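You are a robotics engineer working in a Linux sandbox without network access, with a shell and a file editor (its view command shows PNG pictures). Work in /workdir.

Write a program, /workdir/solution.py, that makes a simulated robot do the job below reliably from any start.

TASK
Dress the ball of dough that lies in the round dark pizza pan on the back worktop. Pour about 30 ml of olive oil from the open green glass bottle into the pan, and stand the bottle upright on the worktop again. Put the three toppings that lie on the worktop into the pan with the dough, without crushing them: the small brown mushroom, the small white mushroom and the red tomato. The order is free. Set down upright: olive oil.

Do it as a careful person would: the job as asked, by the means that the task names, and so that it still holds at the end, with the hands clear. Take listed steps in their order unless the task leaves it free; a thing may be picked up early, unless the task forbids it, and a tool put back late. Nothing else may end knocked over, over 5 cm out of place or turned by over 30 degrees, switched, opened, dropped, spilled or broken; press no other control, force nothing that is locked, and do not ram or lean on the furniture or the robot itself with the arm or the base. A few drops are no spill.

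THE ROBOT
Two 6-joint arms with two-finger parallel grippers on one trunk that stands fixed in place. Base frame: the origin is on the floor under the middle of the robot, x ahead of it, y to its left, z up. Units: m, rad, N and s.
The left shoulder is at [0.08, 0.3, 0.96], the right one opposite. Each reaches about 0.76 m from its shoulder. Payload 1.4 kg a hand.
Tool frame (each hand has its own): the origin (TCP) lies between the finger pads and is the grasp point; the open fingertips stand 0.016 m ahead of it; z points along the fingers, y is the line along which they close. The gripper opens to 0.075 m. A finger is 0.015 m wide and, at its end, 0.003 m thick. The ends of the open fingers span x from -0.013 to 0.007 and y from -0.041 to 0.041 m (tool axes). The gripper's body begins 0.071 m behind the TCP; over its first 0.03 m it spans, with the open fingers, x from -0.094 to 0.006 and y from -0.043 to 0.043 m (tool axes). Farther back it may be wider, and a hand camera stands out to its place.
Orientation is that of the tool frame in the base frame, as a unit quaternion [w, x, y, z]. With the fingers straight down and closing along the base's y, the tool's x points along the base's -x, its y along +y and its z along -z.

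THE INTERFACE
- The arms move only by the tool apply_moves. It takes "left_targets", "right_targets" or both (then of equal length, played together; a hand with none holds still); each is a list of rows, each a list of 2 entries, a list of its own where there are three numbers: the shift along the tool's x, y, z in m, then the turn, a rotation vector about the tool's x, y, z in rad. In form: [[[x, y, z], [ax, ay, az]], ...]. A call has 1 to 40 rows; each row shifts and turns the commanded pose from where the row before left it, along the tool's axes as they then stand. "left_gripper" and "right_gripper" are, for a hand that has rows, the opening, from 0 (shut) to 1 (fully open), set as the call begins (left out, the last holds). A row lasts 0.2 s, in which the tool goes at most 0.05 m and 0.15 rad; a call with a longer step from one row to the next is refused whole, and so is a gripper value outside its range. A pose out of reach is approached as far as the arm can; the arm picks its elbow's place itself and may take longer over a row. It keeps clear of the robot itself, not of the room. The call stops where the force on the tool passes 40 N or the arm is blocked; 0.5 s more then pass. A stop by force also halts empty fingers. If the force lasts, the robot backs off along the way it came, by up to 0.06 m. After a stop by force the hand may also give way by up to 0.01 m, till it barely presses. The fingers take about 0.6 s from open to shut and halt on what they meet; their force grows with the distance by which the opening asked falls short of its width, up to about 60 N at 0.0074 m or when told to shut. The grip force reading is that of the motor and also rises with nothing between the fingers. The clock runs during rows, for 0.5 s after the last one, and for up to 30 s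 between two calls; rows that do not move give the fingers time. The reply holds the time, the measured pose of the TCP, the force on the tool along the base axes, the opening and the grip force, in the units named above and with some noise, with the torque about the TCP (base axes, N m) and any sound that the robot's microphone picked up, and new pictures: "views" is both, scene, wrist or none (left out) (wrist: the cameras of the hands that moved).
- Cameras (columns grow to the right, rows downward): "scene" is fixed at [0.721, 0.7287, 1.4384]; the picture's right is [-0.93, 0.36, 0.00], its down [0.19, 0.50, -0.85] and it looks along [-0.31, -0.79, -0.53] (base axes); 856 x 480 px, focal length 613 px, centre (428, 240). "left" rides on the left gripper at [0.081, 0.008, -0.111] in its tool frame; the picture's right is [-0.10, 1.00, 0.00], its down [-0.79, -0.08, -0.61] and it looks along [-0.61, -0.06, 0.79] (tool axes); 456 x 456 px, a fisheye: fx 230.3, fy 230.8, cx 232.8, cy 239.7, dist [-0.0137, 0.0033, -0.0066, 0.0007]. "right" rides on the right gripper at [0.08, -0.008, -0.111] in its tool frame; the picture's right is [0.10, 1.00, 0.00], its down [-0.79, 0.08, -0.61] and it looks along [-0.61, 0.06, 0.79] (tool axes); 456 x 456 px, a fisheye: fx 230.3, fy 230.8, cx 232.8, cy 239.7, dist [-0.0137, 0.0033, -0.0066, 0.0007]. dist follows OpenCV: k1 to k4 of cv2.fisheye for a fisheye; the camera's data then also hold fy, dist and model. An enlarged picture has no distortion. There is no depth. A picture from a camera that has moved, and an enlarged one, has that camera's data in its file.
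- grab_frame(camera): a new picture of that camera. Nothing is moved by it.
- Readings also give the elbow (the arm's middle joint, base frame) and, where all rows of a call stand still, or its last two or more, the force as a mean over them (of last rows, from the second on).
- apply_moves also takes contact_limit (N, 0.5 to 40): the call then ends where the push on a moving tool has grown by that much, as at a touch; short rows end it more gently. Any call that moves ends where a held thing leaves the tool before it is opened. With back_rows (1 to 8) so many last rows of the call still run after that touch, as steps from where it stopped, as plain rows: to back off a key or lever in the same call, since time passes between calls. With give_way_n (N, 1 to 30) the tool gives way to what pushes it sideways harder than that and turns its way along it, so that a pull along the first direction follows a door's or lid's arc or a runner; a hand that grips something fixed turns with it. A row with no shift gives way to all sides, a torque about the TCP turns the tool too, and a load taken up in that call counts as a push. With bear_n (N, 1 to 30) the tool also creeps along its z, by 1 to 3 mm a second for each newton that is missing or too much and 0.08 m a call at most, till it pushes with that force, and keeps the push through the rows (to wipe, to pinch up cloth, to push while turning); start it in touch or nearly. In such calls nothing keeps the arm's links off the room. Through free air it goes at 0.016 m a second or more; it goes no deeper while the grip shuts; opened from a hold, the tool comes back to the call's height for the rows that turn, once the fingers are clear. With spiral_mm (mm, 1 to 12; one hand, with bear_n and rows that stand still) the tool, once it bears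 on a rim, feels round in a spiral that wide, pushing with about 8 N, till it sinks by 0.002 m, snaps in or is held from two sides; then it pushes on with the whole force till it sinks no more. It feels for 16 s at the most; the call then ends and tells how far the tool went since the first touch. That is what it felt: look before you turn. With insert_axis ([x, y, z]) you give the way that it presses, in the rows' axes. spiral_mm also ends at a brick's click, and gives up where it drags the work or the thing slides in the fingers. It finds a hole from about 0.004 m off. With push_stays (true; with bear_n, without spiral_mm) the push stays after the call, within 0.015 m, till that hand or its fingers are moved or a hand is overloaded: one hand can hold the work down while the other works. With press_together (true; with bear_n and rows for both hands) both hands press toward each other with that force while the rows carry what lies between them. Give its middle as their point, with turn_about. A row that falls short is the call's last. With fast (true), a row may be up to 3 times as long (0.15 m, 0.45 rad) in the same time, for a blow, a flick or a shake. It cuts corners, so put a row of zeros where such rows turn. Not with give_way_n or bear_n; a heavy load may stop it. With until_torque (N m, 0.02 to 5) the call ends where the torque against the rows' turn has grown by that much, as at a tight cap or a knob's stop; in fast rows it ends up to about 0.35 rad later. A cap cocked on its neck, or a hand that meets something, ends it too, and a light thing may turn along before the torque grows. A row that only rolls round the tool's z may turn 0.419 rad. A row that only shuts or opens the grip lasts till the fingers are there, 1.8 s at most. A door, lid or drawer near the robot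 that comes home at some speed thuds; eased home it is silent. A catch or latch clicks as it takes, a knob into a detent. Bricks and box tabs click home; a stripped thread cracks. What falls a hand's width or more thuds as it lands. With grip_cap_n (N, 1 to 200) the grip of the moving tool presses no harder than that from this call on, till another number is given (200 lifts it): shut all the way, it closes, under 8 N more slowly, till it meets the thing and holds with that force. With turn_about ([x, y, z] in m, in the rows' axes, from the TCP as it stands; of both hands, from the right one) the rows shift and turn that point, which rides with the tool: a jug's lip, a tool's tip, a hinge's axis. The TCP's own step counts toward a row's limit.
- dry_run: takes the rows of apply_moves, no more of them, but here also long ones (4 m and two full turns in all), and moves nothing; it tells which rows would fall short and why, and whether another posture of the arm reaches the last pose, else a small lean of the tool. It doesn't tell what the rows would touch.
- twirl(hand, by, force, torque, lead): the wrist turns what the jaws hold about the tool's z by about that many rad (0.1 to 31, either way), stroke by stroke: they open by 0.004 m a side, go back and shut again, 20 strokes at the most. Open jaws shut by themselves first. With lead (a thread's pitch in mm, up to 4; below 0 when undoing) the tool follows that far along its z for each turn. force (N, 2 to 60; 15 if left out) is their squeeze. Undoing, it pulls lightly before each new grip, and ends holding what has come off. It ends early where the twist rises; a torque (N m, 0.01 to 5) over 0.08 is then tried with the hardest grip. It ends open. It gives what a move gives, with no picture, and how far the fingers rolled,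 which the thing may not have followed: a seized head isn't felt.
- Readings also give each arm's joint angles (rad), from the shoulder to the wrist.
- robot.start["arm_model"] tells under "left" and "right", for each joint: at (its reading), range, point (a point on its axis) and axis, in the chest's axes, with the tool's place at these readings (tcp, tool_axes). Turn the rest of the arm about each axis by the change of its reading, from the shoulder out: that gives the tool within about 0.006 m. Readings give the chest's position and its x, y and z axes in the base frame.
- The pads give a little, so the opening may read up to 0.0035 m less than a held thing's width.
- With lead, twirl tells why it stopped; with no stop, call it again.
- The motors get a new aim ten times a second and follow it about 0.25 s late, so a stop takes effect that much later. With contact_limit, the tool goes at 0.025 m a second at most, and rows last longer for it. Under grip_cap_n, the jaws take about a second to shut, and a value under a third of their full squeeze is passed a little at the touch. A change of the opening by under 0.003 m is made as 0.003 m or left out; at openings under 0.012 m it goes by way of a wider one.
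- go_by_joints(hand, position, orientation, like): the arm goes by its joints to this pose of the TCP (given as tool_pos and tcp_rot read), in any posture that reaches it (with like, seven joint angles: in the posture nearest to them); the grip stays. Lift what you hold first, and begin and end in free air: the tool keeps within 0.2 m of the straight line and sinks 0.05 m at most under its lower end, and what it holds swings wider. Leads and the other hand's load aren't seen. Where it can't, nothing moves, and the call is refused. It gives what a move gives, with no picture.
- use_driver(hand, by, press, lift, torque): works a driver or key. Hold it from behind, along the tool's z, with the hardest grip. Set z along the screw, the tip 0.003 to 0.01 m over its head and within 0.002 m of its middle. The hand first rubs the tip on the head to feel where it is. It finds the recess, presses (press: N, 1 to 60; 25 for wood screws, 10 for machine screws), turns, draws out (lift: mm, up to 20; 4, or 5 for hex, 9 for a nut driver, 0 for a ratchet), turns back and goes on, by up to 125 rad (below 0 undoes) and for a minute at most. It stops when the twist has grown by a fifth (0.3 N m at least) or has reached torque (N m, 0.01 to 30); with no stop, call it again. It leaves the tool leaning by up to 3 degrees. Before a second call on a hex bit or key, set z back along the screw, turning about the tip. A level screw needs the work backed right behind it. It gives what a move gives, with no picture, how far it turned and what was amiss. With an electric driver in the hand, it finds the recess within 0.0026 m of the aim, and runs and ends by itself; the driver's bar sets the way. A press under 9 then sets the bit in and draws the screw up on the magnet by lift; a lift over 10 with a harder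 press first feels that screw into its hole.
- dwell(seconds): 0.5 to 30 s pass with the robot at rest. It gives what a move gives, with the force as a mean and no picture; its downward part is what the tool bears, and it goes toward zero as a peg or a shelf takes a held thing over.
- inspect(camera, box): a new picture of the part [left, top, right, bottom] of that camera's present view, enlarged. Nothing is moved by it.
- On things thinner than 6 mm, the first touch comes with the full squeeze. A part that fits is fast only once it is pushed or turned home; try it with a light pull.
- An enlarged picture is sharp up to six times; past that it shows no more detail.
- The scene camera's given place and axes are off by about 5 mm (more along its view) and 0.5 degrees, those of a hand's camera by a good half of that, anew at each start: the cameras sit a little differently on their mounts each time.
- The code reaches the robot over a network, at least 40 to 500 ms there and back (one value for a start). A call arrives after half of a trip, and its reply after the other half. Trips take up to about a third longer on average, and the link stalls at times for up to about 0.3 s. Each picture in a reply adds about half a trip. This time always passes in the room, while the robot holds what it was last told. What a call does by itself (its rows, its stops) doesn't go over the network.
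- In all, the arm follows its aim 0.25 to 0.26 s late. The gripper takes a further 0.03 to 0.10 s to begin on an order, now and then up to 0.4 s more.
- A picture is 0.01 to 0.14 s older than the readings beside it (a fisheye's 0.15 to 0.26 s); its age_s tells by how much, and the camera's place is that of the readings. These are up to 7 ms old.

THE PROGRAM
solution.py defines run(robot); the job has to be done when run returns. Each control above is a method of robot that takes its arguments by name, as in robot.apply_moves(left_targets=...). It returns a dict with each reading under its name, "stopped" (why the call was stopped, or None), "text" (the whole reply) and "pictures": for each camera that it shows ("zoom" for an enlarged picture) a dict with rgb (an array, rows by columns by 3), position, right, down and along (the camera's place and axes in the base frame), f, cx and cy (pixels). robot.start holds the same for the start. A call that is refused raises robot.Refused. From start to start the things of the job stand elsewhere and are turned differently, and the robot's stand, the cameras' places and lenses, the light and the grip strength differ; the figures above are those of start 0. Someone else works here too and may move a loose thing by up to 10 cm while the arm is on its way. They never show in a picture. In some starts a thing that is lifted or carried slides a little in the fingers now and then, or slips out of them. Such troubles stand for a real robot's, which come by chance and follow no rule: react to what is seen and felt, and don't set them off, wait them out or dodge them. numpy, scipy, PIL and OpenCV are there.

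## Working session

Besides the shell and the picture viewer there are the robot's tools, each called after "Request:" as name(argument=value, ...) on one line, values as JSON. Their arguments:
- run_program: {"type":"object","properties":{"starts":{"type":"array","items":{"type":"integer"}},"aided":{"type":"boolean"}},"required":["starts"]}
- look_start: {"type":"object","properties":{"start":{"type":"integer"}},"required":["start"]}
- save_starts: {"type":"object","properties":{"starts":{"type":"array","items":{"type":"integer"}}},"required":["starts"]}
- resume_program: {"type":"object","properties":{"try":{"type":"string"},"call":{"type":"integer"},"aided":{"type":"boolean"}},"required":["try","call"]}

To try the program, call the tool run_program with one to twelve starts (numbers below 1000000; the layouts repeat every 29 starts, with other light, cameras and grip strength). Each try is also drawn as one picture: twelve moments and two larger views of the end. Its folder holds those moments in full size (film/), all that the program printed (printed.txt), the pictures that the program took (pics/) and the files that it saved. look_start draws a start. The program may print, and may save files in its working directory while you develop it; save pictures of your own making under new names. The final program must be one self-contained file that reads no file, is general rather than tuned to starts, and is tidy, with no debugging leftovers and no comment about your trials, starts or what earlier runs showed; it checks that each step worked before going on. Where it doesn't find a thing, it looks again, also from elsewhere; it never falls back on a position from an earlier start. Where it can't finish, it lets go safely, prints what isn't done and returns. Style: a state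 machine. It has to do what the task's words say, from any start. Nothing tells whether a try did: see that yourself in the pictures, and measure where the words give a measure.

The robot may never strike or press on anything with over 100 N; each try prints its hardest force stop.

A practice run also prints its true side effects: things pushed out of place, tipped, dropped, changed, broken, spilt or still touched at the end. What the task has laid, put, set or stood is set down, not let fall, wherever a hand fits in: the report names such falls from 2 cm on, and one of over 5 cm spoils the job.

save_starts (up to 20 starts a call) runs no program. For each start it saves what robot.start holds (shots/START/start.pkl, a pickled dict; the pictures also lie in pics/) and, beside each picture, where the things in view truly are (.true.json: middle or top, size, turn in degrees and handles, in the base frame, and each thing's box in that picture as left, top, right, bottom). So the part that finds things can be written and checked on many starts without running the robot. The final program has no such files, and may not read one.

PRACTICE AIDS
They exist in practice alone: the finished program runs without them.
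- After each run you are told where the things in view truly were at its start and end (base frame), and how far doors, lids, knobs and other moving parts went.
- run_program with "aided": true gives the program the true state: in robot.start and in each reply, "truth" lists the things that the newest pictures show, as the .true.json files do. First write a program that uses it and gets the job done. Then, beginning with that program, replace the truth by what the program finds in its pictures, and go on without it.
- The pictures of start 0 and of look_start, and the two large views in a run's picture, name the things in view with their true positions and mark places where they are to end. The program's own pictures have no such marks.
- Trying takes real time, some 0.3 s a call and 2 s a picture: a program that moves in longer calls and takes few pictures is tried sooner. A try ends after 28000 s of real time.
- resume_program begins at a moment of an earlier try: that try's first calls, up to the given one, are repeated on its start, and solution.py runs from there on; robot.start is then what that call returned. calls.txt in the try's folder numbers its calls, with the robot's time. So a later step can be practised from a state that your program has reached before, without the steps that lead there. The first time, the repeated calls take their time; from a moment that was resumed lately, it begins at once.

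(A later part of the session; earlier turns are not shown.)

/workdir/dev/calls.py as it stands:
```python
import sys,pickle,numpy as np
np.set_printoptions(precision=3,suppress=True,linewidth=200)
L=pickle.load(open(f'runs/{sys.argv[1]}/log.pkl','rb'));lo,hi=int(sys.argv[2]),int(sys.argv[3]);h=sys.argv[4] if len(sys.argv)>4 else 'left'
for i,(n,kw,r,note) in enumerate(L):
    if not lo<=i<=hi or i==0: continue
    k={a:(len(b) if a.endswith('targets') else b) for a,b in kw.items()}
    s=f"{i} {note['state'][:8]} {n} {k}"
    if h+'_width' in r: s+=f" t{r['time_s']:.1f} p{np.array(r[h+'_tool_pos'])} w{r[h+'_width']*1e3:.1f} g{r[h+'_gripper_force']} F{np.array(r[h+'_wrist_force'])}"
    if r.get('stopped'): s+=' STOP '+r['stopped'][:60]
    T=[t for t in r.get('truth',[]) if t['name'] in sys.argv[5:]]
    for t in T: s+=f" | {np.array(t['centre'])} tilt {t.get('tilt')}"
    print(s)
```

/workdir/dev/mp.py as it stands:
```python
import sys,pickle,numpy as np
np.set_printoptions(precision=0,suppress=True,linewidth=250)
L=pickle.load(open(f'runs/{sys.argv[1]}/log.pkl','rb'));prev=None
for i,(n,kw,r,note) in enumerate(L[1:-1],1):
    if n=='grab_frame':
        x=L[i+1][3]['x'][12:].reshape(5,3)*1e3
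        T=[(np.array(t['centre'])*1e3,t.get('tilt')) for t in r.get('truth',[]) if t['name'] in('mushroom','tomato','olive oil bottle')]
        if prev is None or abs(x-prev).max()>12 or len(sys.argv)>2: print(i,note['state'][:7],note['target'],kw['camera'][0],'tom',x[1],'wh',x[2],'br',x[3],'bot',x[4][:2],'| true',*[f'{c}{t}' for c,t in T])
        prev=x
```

View /workdir/view/l1.png

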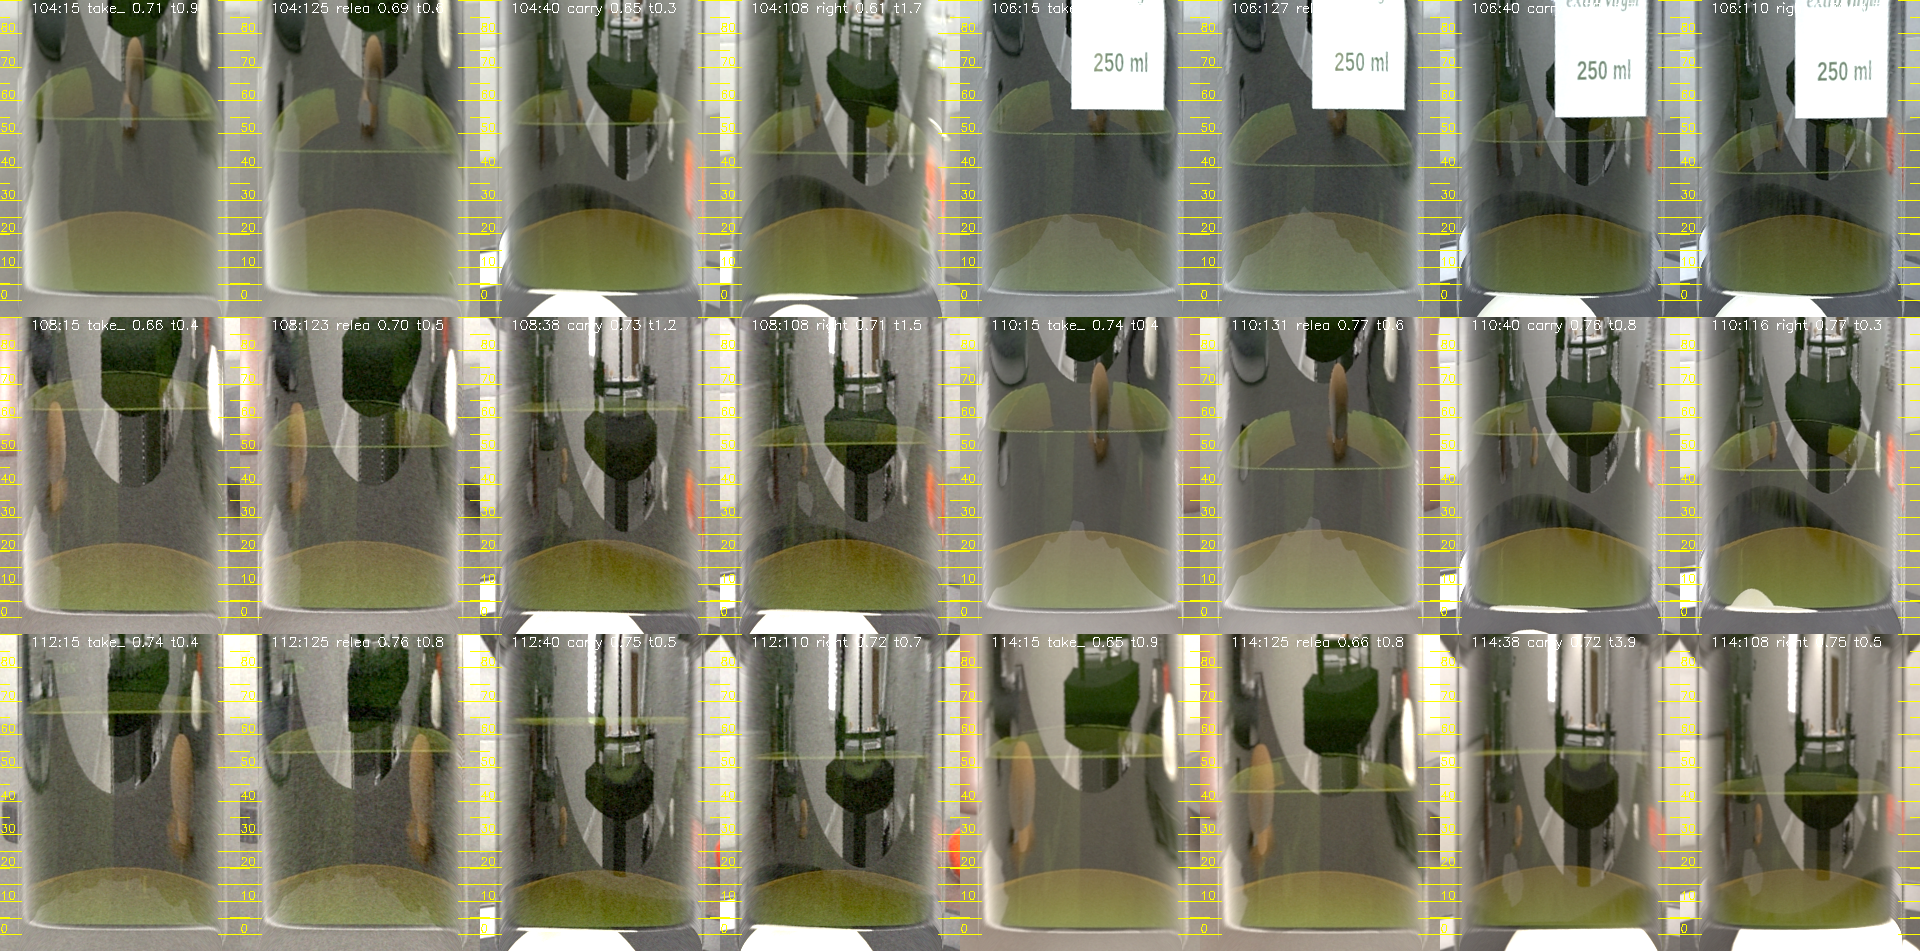

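View /workdir/view/l2.png

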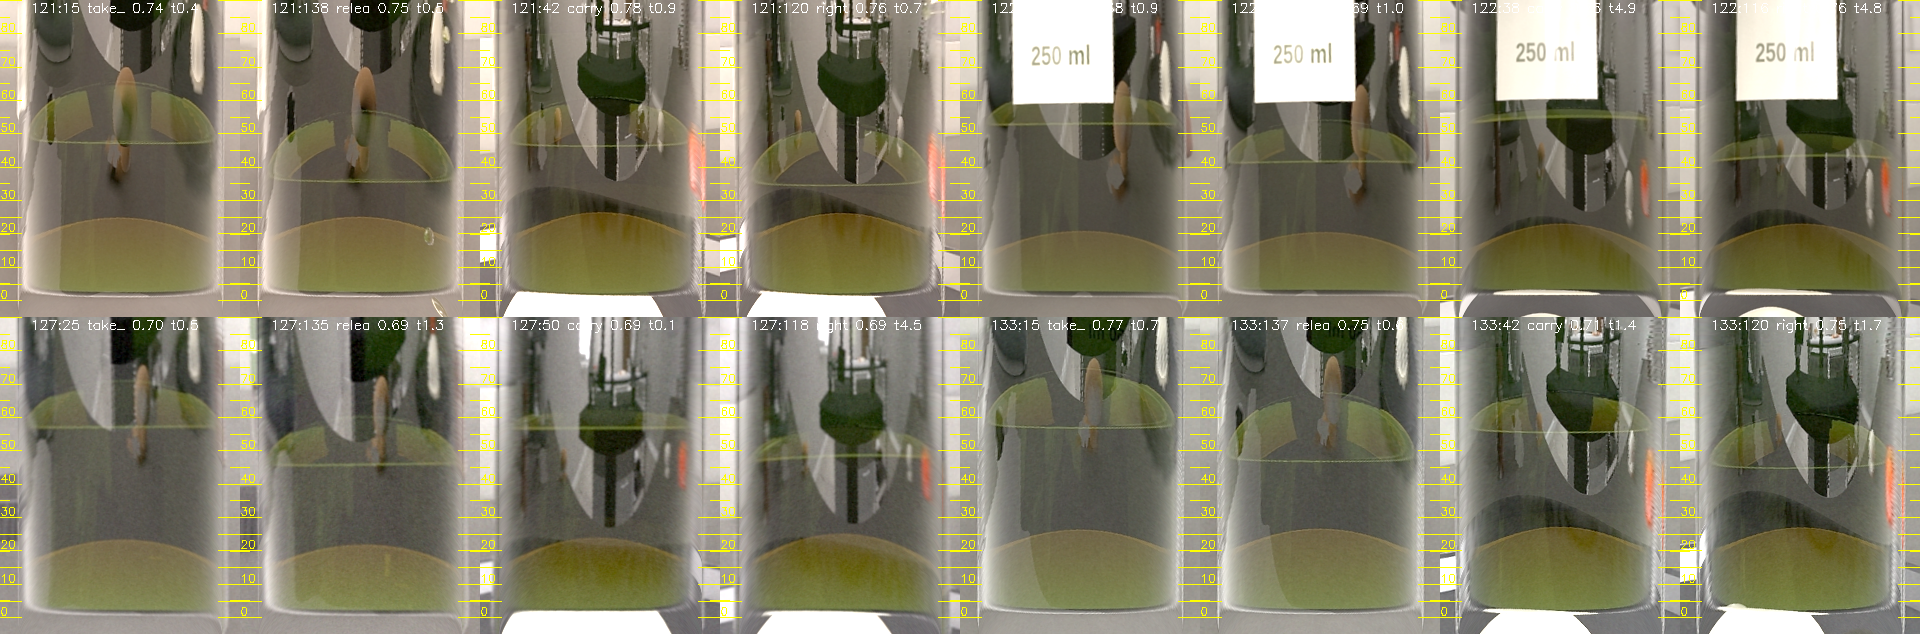

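```bash
cd /workdir && cat dev/pud.py dev/lev.py dev/data.py; python dev/calls.py 019_start110 134 210 right mushroom | cut -c1-230
```

```text
import sys;sys.path.insert(0,'dev')
from main import *
import pickle
np.set_printoptions(precision=3,suppress=True,linewidth=200)
def zooms(run):
    L=pickle.load(open(f'runs/{run}/log.pkl','rb'));arms=Arm('left',L[0][2]),Arm('right',L[0][2]);out=[];t=0
    for i,(n,kw,r,note) in enumerate(L[1:],1):
        if 'left_joint angles' in r:
            for a in arms:a.read(r)
        t=r.get('time_s',t)
        if n=='inspect' and kw['camera']=='right':
            p=Picture(r['pictures']['zoom']);p.correct(*arms[1].correction(note['x'][6:12]))
            rot=arms[0].pose(arms[0].reading+note['x'][:6])[1]
            out.append(dict(i=i,t=t,pic=p,note=note,tilt=np.degrees(np.arccos((rot@note['axis'])[2])),j6=np.degrees(arms[0].reading[5]),aim6=np.degrees(note['arms']['left'][0][5])))
    return L,out
if __name__=='__main__':
  rows=[]
  for run in sys.argv[1:]:
    L,Z=zooms(run);k=[z['note']['state'] for z in Z].index('dose');n=Z[k]['note']
    P=Puddle(n['pan'],n['spot'],Z[k-3]['pic']);print(run,Z[0]['pic'].size,Z[0]['pic'].focal);ims=[];s=''
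    for j,z in enumerate(Z[k-3:]):
        v=P.volume(z['pic']);s+=f"{z['t']:.0f}s {z['tilt']:.1f} {v:.1f} | "
        im=(255*(z['pic'].sample(z['pic'].rgb,z['pic'].project(P.points))/255)**.7).astype(np.uint8)[...,::-1].copy()
        cv2.drawContours(im,cv2.findContours(P.wet.astype(np.uint8),cv2.RETR_EXTERNAL,cv2.CHAIN_APPROX_SIMPLE)[0],-1,(0,0,255),1);cv2.putText(im,f'{v:.1f}',(3,14),0,.5,(0,255,255));ims.append(im)
    print(s);rows.append(np.hstack([ims[int(j)] for j in np.linspace(2,len(ims)-1,8).round()]))
  cv2.imwrite('view/a.png',np.vstack(rows))
import sys;sys.path.insert(0,'dev')
from main import *
import pickle
np.set_printoptions(precision=3,suppress=True,linewidth=200)
RES=0.0003
def rect(p,foot,axis,z0=-0.008,z1=0.125,half=0.036):
    v=p.position-foot;e1=unit(v-axis*(v@axis));e2=np.cross(axis,e1)
    y,z=np.meshgrid(np.arange(-half,half,RES),np.arange(z1,z0,-RES))
    d=v@e1;R=0.0305
    # unwrap the near wall
    x=np.sqrt(np.maximum(R*R-y*y,0))
    im=p.sample(p.rgb,p.project(foot+y[...,None]*e2+x[...,None]*e1+z[...,None]*axis))[...,::-1]
    im=np.clip(255*(im/max(np.percentile(im,70)*2.2,60))**.7,0,255).astype(np.uint8).copy()
    for k in range(0,125,5):
        r=int(round((z1-k/1e3)/RES));im[r,:(22 if k%10==0 else 10)]=(0,255,255);im[r,-(22 if k%10==0 else 10):]=(0,255,255)
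        if k%10==0:cv2.putText(im,str(k),(0,r-2),0,.38,(0,255,255))
    return im
def views(run):
    L=pickle.load(open(f'runs/{run}/log.pkl','rb'));arms=Arm('left',L[0][2]),Arm('right',L[0][2]);out=[]
    for i,(n,kw,r,note) in enumerate(L[1:-1],1):
        if 'left_joint angles' in r:
            for a in arms:a.read(r)
        if n=='grab_frame' and kw['camera']=='left' and note['state'] in('take_bottle','carry_bottle','stand_bottle','release_bottle'):
            x=L[i+1][3]['x'];p=Picture(r['pictures']['left']);p.correct(*arms[0].correction(x[:6]))
            pos,rot=arms[0].pose(arms[0].reading+x[:6])
            if note['arms']['left'][4]: f,a,q=measure_bottle(p,pos+rot@note['foot'],rot@note['axis'],.008,.05,up_to=.085)
            else: f,a,q=measure_bottle(p,at_height(x[24:26],WORKTOP),UP,.005,.015)
            out.append((i,note['state'],p,f,a,q))
    return out
if __name__=='__main__':
    rows=[]
    for run in sys.argv[1:]:
        V=views(run);ims=[]
        for i,st,p,f,a,q in V[:2]+V[-5:]:
            im=rect(p,f,a);cv2.putText(im,f'{i} {st[:5]} {q:.2f} t{np.degrees(np.arccos(a[2])):.1f}',(30,12),0,.45,(255,255,255));ims.append(im)
        rows.append(np.hstack(ims))
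    cv2.imwrite('view/a.png',np.vstack(rows))
import sys;sys.path.insert(0,'dev')
from main import *
import pickle,os
np.set_printoptions(precision=2,suppress=True,linewidth=200)
def truths(r,prev):
    """name -> middle of the widest part (true), following identities by nearness"""
    out={}
    for t in r.get('truth',[]):
        n={'dough ball':'dough','tomato':'tomato','mushroom':'m','olive oil bottle':'bottle','pizza pan':'pan'}.get(t['name'])
        if n is None: continue
        c=np.array(t['centre'])
        if n=='m': n=min(('white','brown'),key=lambda k:np.linalg.norm(prev[k][:2]-c[:2]))
        out[n]=c
    return out
def frames(run):
    """hand pictures with the truth"""
    from p1 import layout
    L=pickle.load(open(f'runs/{run}/log.pkl','rb'));arms=Arm('left',L[0][2]),Arm('right',L[0][2]);A=dict(zip(('left','right'),arms))
    T={k:np.r_[v,.846] for k,v in layout(int(run.split('start')[1])%29).items()};out=[];last={h:np.zeros(6) for h in A};before={h:A[h].reading for h in A}
    for i,(n,kw,r,note) in enumerate(L[1:-1],1):
        if 'left_joint angles' in r:
            for a in arms:
                a.read(r);d=a.reading-before[a.name];last[a.name]=np.where(abs(d)>.003,np.sign(d),last[a.name]);before[a.name]=a.reading
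        if n=='grab_frame':
            h=kw['camera'];holds={k:v[4] for k,v in note['arms'].items()}
            for k,v in holds.items():
                if v in('white','brown'):T[v]=A[k].pose()[0]
            t=truths(r,T);T.update(t)
            if h in A: out.append(dict(i=i,h=h,data=r['pictures'][h],q=A[h].reading,dir=last[h],T=dict(T),fresh=set(t),holds=holds[h],note=note,x=L[i+1][3]['x'],state=note['state'],width=A[h].width))
    return L[0][2],out
def sightings(run):
    st,F=frames(run)
    for f in F:
        p=Picture(f['data']);a=Arm(f['h'],st);a.reading=f['q'];p.correct(*a.correction(f['x'][:6] if f['h']=='left' else f['x'][6:12]));f['S']={}
        for n in ROUND:
            if n not in f['fresh']: continue
            v=f['T'][n]-p.position;S=[s for s in find_round(p,ROUND[n],f['T'][n]) if np.linalg.norm(s.point(p)-f['T'][n])<.04+.15*np.linalg.norm(v)]
            if S: f['S'][n]=tuple(max(S,key=lambda s:s.quality))
        f['pos'],f['axes']=p.read_position,p.read_axes;del f['data']
    return {k:v for k,v in st.items() if k!='pictures'},F
if __name__=='__main__':
    os.makedirs('cache',exist_ok=True)
    for run in sys.argv[1:]:
        pickle.dump(sightings(run),open(f'cache/{run}.pkl','wb'))
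134 release_ apply_moves {'right_targets': 12} t173.8 p[ 0.303 -0.279  1.131] w74.9 g0.2 F[1.4 0.4 2. ] | [0.403 0.246 0.842] tilt 0 | [ 0.437 -0.344  0.842] tilt 0
135 take_top apply_moves {'right_targets': 10} t176.8 p[ 0.401 -0.34   0.934] w74.9 g0.1 F[0.  1.7 1.6] | [0.403 0.246 0.842] tilt 0 | [ 0.437 -0.344  0.842] tilt 0
136 take_top dwell {'seconds': 0.5} t178.0 p[ 0.401 -0.34   0.933] w74.9 g0.1 F[-0.5  0.8  1.9] | [0.403 0.246 0.842] tilt 0 | [ 0.437 -0.344  0.842] tilt 0
137 take_top grab_frame {'camera': 'right'} | [0.403 0.246 0.842] tilt 0 | [ 0.437 -0.344  0.842] tilt 0
138 take_top apply_moves {'right_targets': 5} t180.2 p[ 0.419 -0.347  0.895] w74.9 g0.1 F[0.  1.7 2.9] | [0.403 0.246 0.842] tilt 0 | [ 0.437 -0.344  0.842] tilt 0
139 take_top dwell {'seconds': 0.5} t181.4 p[ 0.419 -0.347  0.894] w74.9 g0.1 F[0.4 0.5 1.9] | [0.403 0.246 0.842] tilt 0 | [ 0.437 -0.344  0.842] tilt 0
140 take_top apply_moves {'right_targets': 2} t182.6 p[ 0.418 -0.347  0.89 ] w74.9 g0.0 F[-1.3  1.4  0.8] | [0.403 0.246 0.842] tilt 0 | [ 0.437 -0.344  0.842] tilt 0
141 take_top dwell {'seconds': 0.5} t183.8 p[ 0.418 -0.347  0.89 ] w74.9 g0.1 F[-2.3  0.9  0.5] | [0.403 0.246 0.842] tilt 0 | [ 0.437 -0.344  0.842] tilt 0
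142 take_top dwell {'seconds': 0.5} t185.0 p[ 0.418 -0.347  0.89 ] w74.9 g0.1 F[-1.1  0.3  1.7] | [0.403 0.246 0.842] tilt 0 | [ 0.437 -0.344  0.842] tilt 0
143 take_top grab_frame {'camera': 'right'} | [0.403 0.246 0.842] tilt 0 | [ 0.437 -0.344  0.842] tilt 0
144 take_top apply_moves {'right_targets': 5} t187.2 p[ 0.435 -0.35   0.849] w74.9 g0.1 F[-3.4  1.7  0.4] | [0.403 0.246 0.842] tilt 0 | [ 0.437 -0.344  0.842] tilt 0
145 take_top dwell {'seconds': 0.5} t188.4 p[ 0.435 -0.35   0.849] w74.9 g0.0 F[-3.3  1.3  0.5] | [0.403 0.246 0.842] tilt 0 | [ 0.437 -0.344  0.842] tilt 0
146 take_top apply_moves {'right_targets': 2} t189.5 p[ 0.439 -0.35   0.851] w74.9 g0.2 F[-3.8  0.3 -0.5] | [0.403 0.246 0.842] tilt 0 | [ 0.437 -0.344  0.842] tilt 0
147 take_top dwell {'seconds': 0.5} t190.7 p[ 0.439 -0.35   0.852] w74.9 g0.1 F[-3.6  0.3  0.2] | [0.403 0.246 0.842] tilt 0 | [ 0.437 -0.344  0.842] tilt 0
148 take_top dwell {'seconds': 0.5} t191.9 p[ 0.439 -0.35   0.852] w74.9 g0.0 F[-4.   0.7  0.6] | [0.403 0.246 0.842] tilt 0 | [ 0.437 -0.344  0.842] tilt 0
149 take_top grab_frame {'camera': 'right'} | [0.403 0.246 0.842] tilt 0 | [ 0.437 -0.344  0.842] tilt 0
150 take_top apply_moves {'right_targets': 7, 'grip_cap_n': 5.5, 'right_gripper': 0.0} t198.9 p[ 0.444 -0.35   0.854] w0.0 g0.1 F[-1.4  1.1  0.5] | [0.403 0.246 0.842] tilt 0 | [ 0.411 -0.342  0.839] tilt 44
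151 recover dwell {'seconds': 0.5} t200.1 p[ 0.444 -0.351  0.854] w0.0 g0.1 F[-1.7 -0.1 -0.5] | [0.403 0.246 0.842] tilt 0 | [ 0.411 -0.342  0.839] tilt 44
152 recover apply_moves {'right_targets': 3, 'grip_cap_n': 200, 'right_gripper': 1.0} t201.8 p[ 0.444 -0.35   0.854] w74.9 g0.0 F[-1.8  1.1  0. ] | [0.403 0.246 0.842] tilt 0 | [ 0.411 -0.342  0.839] tilt 44
153 recover apply_moves {'right_targets': 8} t204.1 p[ 0.397 -0.344  0.923] w74.9 g0.1 F[ 1.5  0.  -2.4] | [0.403 0.246 0.842] tilt 0 | [ 0.411 -0.342  0.839] tilt 44
154 survey apply_moves {'right_targets': 10} t206.9 p[ 0.302 -0.281  1.126] w74.9 g0.1 F[ 0.7 -0.9 -2.3] | [0.403 0.246 0.842] tilt 0 | [ 0.411 -0.342  0.839] tilt 44
155 survey dwell {'seconds': 0.5} t208.1 p[ 0.302 -0.281  1.126] w74.9 g0.2 F[ 0.5 -0.6 -1.9] | [0.403 0.246 0.842] tilt 0 | [ 0.411 -0.342  0.839] tilt 44
156 survey grab_frame {'camera': 'left'} | [0.403 0.246 0.842] tilt 0 | [ 0.411 -0.342  0.839] tilt 44
157 survey dwell {'seconds': 0.5} t209.6 p[ 0.302 -0.281  1.127] w74.9 g0.1 F[ 0.6 -0.6 -2.9] | [0.403 0.246 0.842] tilt 0 | [ 0.411 -0.342  0.839] tilt 44
158 survey grab_frame {'camera': 'right'} | [0.403 0.246 0.842] tilt 0 | [ 0.411 -0.342  0.839] tilt 44
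159 survey grab_frame {'camera': 'scene'} | [0.403 0.246 0.842] tilt 0 | [ 0.411 -0.342  0.839] tilt 44
160 take_top apply_moves {'right_targets': 10} t214.5 p[ 0.386 -0.34   0.93 ] w74.9 g0.1 F[0.6 1.  1.9] | [0.403 0.246 0.842] tilt 0 | [ 0.411 -0.342  0.839] tilt 44
161 take_top dwell {'seconds': 0.5} t215.7 p[ 0.386 -0.34   0.93 ] w74.9 g0.0 F[-0.8  0.4  1.4] | [0.403 0.246 0.842] tilt 0 | [ 0.411 -0.342  0.839] tilt 44
162 take_top grab_frame {'camera': 'right'} | [0.403 0.246 0.842] tilt 0 | [ 0.411 -0.342  0.839] tilt 44
163 recover dwell {'seconds': 0.5} t217.4 p[ 0.386 -0.34   0.929] w74.9 g0.1 F[-0.3  0.2  1.6] | [0.403 0.246 0.842] tilt 0 | [ 0.411 -0.342  0.839] tilt 44
164 recover apply_moves {'right_targets': 3, 'grip_cap_n': 200, 'right_gripper': 1.0} t218.7 p[ 0.386 -0.34   0.929] w74.9 g0.1 F[-1.   1.5  1. ] | [0.403 0.246 0.842] tilt 0 | [ 0.411 -0.342  0.839] tilt 44
165 recover apply_moves {'right_targets': 8} t221.0 p[ 0.338 -0.334  0.998] w74.9 g0.0 F[ 0.7 -0.8 -2.5] | [0.403 0.246 0.842] tilt 0 | [ 0.411 -0.342  0.839] tilt 44
166 survey apply_moves {'right_targets': 7} t223.2 p[ 0.301 -0.281  1.129] w74.9 g0.0 F[-1.5  0.2 -2.9] | [0.403 0.246 0.842] tilt 0 | [ 0.411 -0.342  0.839] tilt 44
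167 survey dwell {'seconds': 0.5} t224.4 p[ 0.301 -0.281  1.129] w74.9 g0.0 F[-0.8 -0.5 -3.2] | [0.403 0.246 0.842] tilt 0 | [ 0.411 -0.342  0.839] tilt 44
168 survey grab_frame {'camera': 'left'} | [0.403 0.246 0.842] tilt 0 | [ 0.411 -0.342  0.839] tilt 44
169 survey dwell {'seconds': 0.5} t226.0 p[ 0.301 -0.281  1.129] w74.9 g0.1 F[-0.2  0.  -1.7] | [0.403 0.246 0.842] tilt 0 | [ 0.411 -0.342  0.839] tilt 44
170 survey grab_frame {'camera': 'right'} | [0.403 0.246 0.842] tilt 0 | [ 0.411 -0.342  0.839] tilt 44
171 survey grab_frame {'camera': 'scene'} | [0.403 0.246 0.842] tilt 0 | [ 0.411 -0.342  0.839] tilt 44
172 take_top apply_moves {'right_targets': 10} t230.8 p[ 0.381 -0.339  0.934] w74.9 g0.1 F[-1.   0.2  1.9] | [0.403 0.246 0.842] tilt 0 | [ 0.411 -0.342  0.839] tilt 44
173 take_top dwell {'seconds': 0.5} t232.0 p[ 0.381 -0.339  0.934] w74.9 g0.0 F[-0.6  0.6  3.1] | [0.403 0.246 0.842] tilt 0 | [ 0.411 -0.342  0.839] tilt 44
174 take_top grab_frame {'camera': 'right'} | [0.403 0.246 0.842] tilt 0 | [ 0.411 -0.342  0.839] tilt 44
175 take_top apply_moves {'right_targets': 5} t234.2 p[ 0.397 -0.344  0.894] w74.9 g0.1 F[0.9 0.6 2.2] | [0.403 0.246 0.842] tilt 0 | [ 0.411 -0.342  0.839] tilt 44
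176 take_top dwell {'seconds': 0.5} t235.4 p[ 0.397 -0.344  0.894] w74.9 g0.0 F[-0.6  0.2  2.3] | [0.403 0.246 0.842] tilt 0 | [ 0.411 -0.342  0.839] tilt 44
177 take_top apply_moves {'right_targets': 2} t236.5 p[ 0.395 -0.345  0.889] w74.9 g0.0 F[ 0.4 -0.1  2.1] | [0.403 0.246 0.842] tilt 0 | [ 0.411 -0.342  0.839] tilt 44
178 take_top dwell {'seconds': 0.5} t237.7 p[ 0.395 -0.345  0.889] w74.9 g0.1 F[0.8 0.1 0.8] | [0.403 0.246 0.842] tilt 0 | [ 0.411 -0.342  0.839] tilt 44
179 take_top dwell {'seconds': 0.5} t238.9 p[ 0.395 -0.345  0.889] w74.9 g0.0 F[-0.6  1.4  2.2] | [0.403 0.246 0.842] tilt 0 | [ 0.411 -0.342  0.839] tilt 44
180 take_top grab_frame {'camera': 'right'} | [0.403 0.246 0.842] tilt 0 | [ 0.411 -0.342  0.839] tilt 44
181 take_top apply_moves {'right_targets': 5} t241.1 p[ 0.414 -0.348  0.85 ] w74.9 g0.0 F[-2.3  1.1  2. ] | [0.403 0.246 0.842] tilt 0 | [ 0.411 -0.342  0.839] tilt 44
182 take_top dwell {'seconds': 0.5} t242.3 p[ 0.414 -0.348  0.85 ] w74.9 g0.1 F[-1.8  0.   1.2] | [0.403 0.246 0.842] tilt 0 | [ 0.411 -0.342  0.839] tilt 44
183 take_top dwell {'seconds': 0.5} t243.5 p[ 0.414 -0.348  0.85 ] w74.9 g0.1 F[-2.1  0.4  1.6] | [0.403 0.246 0.842] tilt 0 | [ 0.411 -0.342  0.839] tilt 44
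184 take_top grab_frame {'camera': 'right'} | [0.403 0.246 0.842] tilt 0 | [ 0.411 -0.342  0.839] tilt 44
185 take_top apply_moves {'right_targets': 7, 'grip_cap_n': 5.5, 'right_gripper': 0.0} t248.0 p[ 0.414 -0.348  0.85 ] w44.8 g9.2 F[-1.8  0.5  1.5] | [0.403 0.246 0.842] tilt 0 | [ 0.411 -0.344  0.839] tilt 44
186 take_top apply_moves {'right_targets': 6} t249.9 p[ 0.406 -0.347  0.896] w44.8 g9.8 F[-0.1  0.9 -2.4] | [0.403 0.246 0.842] tilt 0 | [ 0.402 -0.343  0.885] tilt 43
187 take_top dwell {'seconds': 0.5} t251.1 p[ 0.406 -0.347  0.896] w44.8 g9.5 F[ 1.7  0.3 -2.1] | [0.403 0.246 0.842] tilt 0 | [ 0.403 -0.343  0.885] tilt 43
188 take_top dwell {'seconds': 0.5} t252.4 p[ 0.406 -0.347  0.896] w44.8 g9.0 F[ 0.1  1.  -3.3] | [0.403 0.246 0.842] tilt 0 | [ 0.403 -0.343  0.885] tilt 43
189 take_top grab_frame {'camera': 'right'} | [0.403 0.246 0.842] tilt 0 | [ 0.403 -0.343  0.885] tilt 43
190 place_to apply_moves {'right_targets': 18} t258.0 p[ 0.465 -0.092  0.913] w44.8 g9.9 F[-6.2 -3.4 -1.7] | [0.403 0.246 0.842] tilt 0 | [ 0.465 -0.1    0.901] tilt 44
191 place_to dwell {'seconds': 0.5} t259.2 p[ 0.465 -0.092  0.913] w44.8 g10.1 F[-3.6 -2.9 -0.3] | [0.403 0.246 0.842] tilt 0 | [ 0.465 -0.1    0.902] tilt 44
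192 place_to grab_frame {'camera': 'right'} | [0.403 0.246 0.842] tilt 0 | [ 0.465 -0.1    0.902] tilt 44
193 place_to apply_moves {'right_targets': 5} t261.4 p[ 0.474 -0.085  0.88 ] w44.8 g8.9 F[ 0.7 -0.1  1.7] | [0.403 0.246 0.842] tilt 0 | [ 0.474 -0.094  0.869] tilt 45
194 place_to dwell {'seconds': 0.5} t262.6 p[ 0.473 -0.085  0.88 ] w44.8 g9.4 F[ 0.2 -0.4  0.7] | [0.403 0.246 0.842] tilt 0 | [ 0.474 -0.094  0.869] tilt 45
195 place_to apply_moves {'right_targets': 2} t263.7 p[ 0.471 -0.085  0.875] w44.8 g9.7 F[-0.4 -0.6  0.6] | [0.403 0.246 0.842] tilt 0 | [ 0.472 -0.094  0.864] tilt 45
196 place_to dwell {'seconds': 0.5} t264.9 p[ 0.471 -0.085  0.875] w44.8 g9.3 F[ 0.4 -0.7  1. ] | [0.403 0.246 0.842] tilt 0 | [ 0.472 -0.094  0.864] tilt 45
197 place_to dwell {'seconds': 0.5} t266.1 p[ 0.471 -0.085  0.875] w44.8 g9.5 F[ 0.2 -0.6  1.4] | [0.403 0.246 0.842] tilt 0 | [ 0.472 -0.094  0.864] tilt 45
198 place_to grab_frame {'camera': 'right'} | [0.403 0.246 0.842] tilt 0 | [ 0.472 -0.094  0.864] tilt 45
199 place_to apply_moves {'right_targets': 3} t267.9 p[ 0.468 -0.091  0.863] w44.8 g9.6 F[0.3 0.7 1.3] | [0.403 0.246 0.842] tilt 0 | [ 0.468 -0.097  0.852] tilt 44
200 place_to dwell {'seconds': 0.5} t269.1 p[ 0.468 -0.091  0.863] w44.8 g9.1 F[-0.2  0.3  1.9] | [0.403 0.246 0.842] tilt 0 | [ 0.468 -0.097  0.852] tilt 44
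201 place_to apply_moves {'right_targets': 4, 'grip_cap_n': 5.5, 'right_gripper': 0.784} t270.8 p[ 0.468 -0.092  0.863] w58.9 g0.1 F[-0.3 -0.1  1.7] | [0.403 0.246 0.842] tilt 0 | [ 0.468 -0.097  0.843] tilt 44
202 place_to apply_moves {'right_targets': 7} t272.9 p[ 0.433 -0.11   0.92 ] w58.9 g0.1 F[3.9 2.1 0.4] | [0.403 0.246 0.842] tilt 0 | [ 0.468 -0.097  0.843] tilt 44
203 place_to apply_moves {'right_targets': 1, 'grip_cap_n': 200, 'right_gripper': 1.0} t274.1 p[ 0.432 -0.11   0.919] w74.9 g0.0 F[ 4.   1.9 -0.6] | [0.403 0.246 0.842] tilt 0 | [ 0.468 -0.097  0.843] tilt 44
204 place_to dwell {'seconds': 0.5} t275.3 p[ 0.432 -0.11   0.919] w74.9 g0.0 F[ 2.7  1.3 -0.6] | [0.403 0.246 0.842] tilt 0 | [ 0.468 -0.097  0.843] tilt 44
205 place_to grab_frame {'camera': 'right'} | [0.403 0.246 0.842] tilt 0 | [ 0.468 -0.097  0.843] tilt 44
206 take_top apply_moves {'right_targets': 11} t278.9 p[ 0.541 -0.339  0.93 ] w74.9 g0.0 F[-6.8  1.9 -1.1] | [0.403 0.246 0.842] tilt 0 | [ 0.468 -0.097  0.843] tilt 44
207 take_top dwell {'seconds': 0.5} t280.1 p[ 0.541 -0.339  0.93 ] w74.9 g0.0 F[-4.4  0.4 -1.4] | [0.403 0.246 0.842] tilt 0 | [ 0.468 -0.097  0.843] tilt 44
208 take_top grab_frame {'camera': 'right'} | [0.403 0.246 0.842] tilt 0 | [ 0.468 -0.097  0.843] tilt 44
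209 take_top apply_moves {'right_targets': 5} t282.3 p[ 0.56  -0.341  0.89 ] w74.9 g0.0 F[-5.3  1.4  1.2] | [0.403 0.246 0.842] tilt 0 | [ 0.468 -0.097  0.843] tilt 44
210 take_top dwell {'seconds': 0.5} t283.5 p[ 0.56  -0.341  0.89 ] w74.9 g0.0 F[-5.2  1.8 -0.2] | [0.403 0.246 0.842] tilt 0 | [ 0.468 -0.097  0.843] tilt 44
```

```bash
cd /workdir && python dev/show.py 019_start110 137 143 149 162 174 180 184 189 -v; python dev/mp.py 019_start110 all | sed -n '14,26p' | cut -c1-200
```

```text
137 dough 0.60 [507.481 -16.15  843.253] [520.   0. 844.]
137 dough 0.58 [506.058 -17.706 843.934] [520.   0. 844.]
137 tomato 0.92 [ 577.814 -345.653  848.28 ] [ 582. -337.  846.]
137 tomato 0.92 [ 577.128 -345.638  848.496] [ 582. -337.  846.]
137 white 0.98 [ 433.913 -352.792  847.01 ] [ 437. -344.  842.]
137 white 0.98 [ 433.416 -352.808  847.396] [ 437. -344.  842.]
143 tomato 0.92 [ 578.631 -342.598  847.356] [ 582. -337.  846.]
143 tomato 0.92 [ 578.672 -342.573  847.311] [ 582. -337.  846.]
143 white 0.96 [ 432.808 -350.     847.605] [ 437. -344.  842.]
143 white 0.60 [ 1419.37  -1966.498   742.247] [ 437. -344.  842.]
143 white 0.96 [ 432.463 -349.998  847.853] [ 437. -344.  842.]
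149 tomato 0.69 [ 582.277 -341.884  846.978] [ 582. -337.  846.]
149 tomato 0.67 [ 582.419 -341.977  847.089] [ 582. -337.  846.]
149 white 0.92 [ 432.311 -349.833  847.531] [ 437. -344.  842.]
149 white 0.92 [ 431.918 -349.782  847.688] [ 437. -344.  842.]
162 dough 0.62 [506.636 -14.635 844.373] [520.   0. 844.]
162 dough 0.62 [505.959 -15.62  844.679] [520.   0. 844.]
162 tomato 0.92 [ 582.821 -342.791  855.742] [ 582. -337.  846.]
162 tomato 0.90 [ 581.915 -342.837  856.109] [ 582. -337.  846.]
162 white 0.62 [ 1465.719 -1912.879   832.017] [ 411. -342.  839.]
162 white 0.71 [ 407.445 -351.195  850.702] [ 411. -342.  839.]
162 white 0.69 [ 406.857 -351.059  851.608] [ 411. -342.  839.]
174 dough 0.75 [505.515 -15.091 842.857] [520.   0. 844.]
174 dough 0.77 [506.204 -14.613 842.511] [520.   0. 844.]
174 tomato 0.92 [ 576.61  -343.457  849.264] [ 582. -337.  846.]
174 tomato 0.90 [ 577.255 -343.51   848.803] [ 582. -337.  846.]
174 white 1.00 [ 407.659 -349.581  840.847] [ 411. -342.  839.]
174 white 1.00 [ 407.453 -349.55   841.297] [ 411. -342.  839.]
180 tomato 0.90 [ 583.012 -340.362  850.242] [ 582. -337.  846.]
180 tomato 0.90 [ 582.526 -340.378  850.504] [ 582. -337.  846.]
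180 white 1.00 [ 411.888 -347.189  843.167] [ 411. -342.  839.]
184 tomato 0.88 [ 585.999 -340.933  849.1  ] [ 582. -337.  846.]
184 tomato 0.88 [ 586.135 -340.879  848.961] [ 582. -337.  846.]
184 white 1.00 [ 412.419 -347.79   842.916] [ 411. -342.  839.]
122 stand_b bottle l tom [ 583. -341.    0.] wh [ 436. -349.    0.] br [399. 246.   0.] bot [531. 288.] | true [521. 284. 984.]1 [403. 246. 842.]0 [ 437. -344.  842.]0 [ 582. -337.  846.]0
130 release bottle l tom [ 584. -341.    0.] wh [ 437. -349.    0.] br [399. 247.   0.] bot [532. 286.] | true [532. 283. 919.]0 [403. 246. 842.]0 [ 437. -344.  842.]0 [ 582. -337.  846.]0
137 take_to white r tom [ 581. -343.    0.] wh [ 433. -350.    0.] br [398. 246.   0.] bot [531. 284.] | true [532. 283. 919.]0 [403. 246. 842.]0 [ 437. -344.  842.]0 [ 582. -337.  846.]0
143 take_to white r tom [ 580. -344.    0.] wh [ 432. -351.    0.] br [398. 246.   0.] bot [531. 283.] | true [532. 283. 919.]0 [403. 246. 842.]0 [ 437. -344.  842.]0 [ 582. -337.  846.]0
149 take_to white r tom [ 579. -344.    0.] wh [ 431. -351.    0.] br [397. 245.   0.] bot [531. 283.] | true [532. 283. 919.]0 [403. 246. 842.]0 [ 437. -344.  842.]0 [ 582. -337.  846.]0
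156 survey white l tom [ 579. -344.    0.] wh [ 431. -351.    0.] br [397. 245.   0.] bot [531. 283.] | true [532. 283. 919.]0 [403. 246. 842.]0 [ 411. -342.  839.]44 [ 582. -337.  846.]0
158 survey white r tom [ 579. -344.    0.] wh [ 431. -351.    0.] br [397. 245.   0.] bot [531. 283.] | true [532. 283. 919.]0 [403. 246. 842.]0 [ 411. -342.  839.]44 [ 582. -337.  846.]0
159 survey white s tom [ 582. -342.    0.] wh [ 426. -349.    0.] br [400. 244.   0.] bot [531. 283.] | true [532. 283. 919.]0 [403. 246. 842.]0 [ 411. -342.  839.]44 [ 582. -337.  846.]0
162 take_to white r tom [ 582. -342.    0.] wh [ 425. -349.    0.] br [400. 244.   0.] bot [531. 283.] | true [532. 283. 919.]0 [403. 246. 842.]0 [ 411. -342.  839.]44 [ 582. -337.  846.]0
168 survey white l tom [ 582. -342.    0.] wh [ 425. -349.    0.] br [400. 244.   0.] bot [531. 283.] | true [532. 283. 919.]0 [403. 246. 842.]0 [ 411. -342.  839.]44 [ 582. -337.  846.]0
170 survey white r tom [ 582. -342.    0.] wh [ 425. -349.    0.] br [400. 244.   0.] bot [531. 283.] | true [532. 283. 919.]0 [403. 246. 842.]0 [ 411. -342.  839.]44 [ 582. -337.  846.]0
171 survey white s tom [ 585. -341.    0.] wh [ 419. -347.    0.] br [400. 244.   0.] bot [532. 282.] | true [532. 283. 919.]0 [403. 246. 842.]0 [ 411. -342.  839.]44 [ 582. -337.  846.]0
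174 take_to white r tom [ 583. -342.    0.] wh [ 415. -347.    0.] br [399. 244.   0.] bot [531. 282.] | true [532. 283. 919.]0 [403. 246. 842.]0 [ 411. -342.  839.]44 [ 582. -337.  846.]0
```

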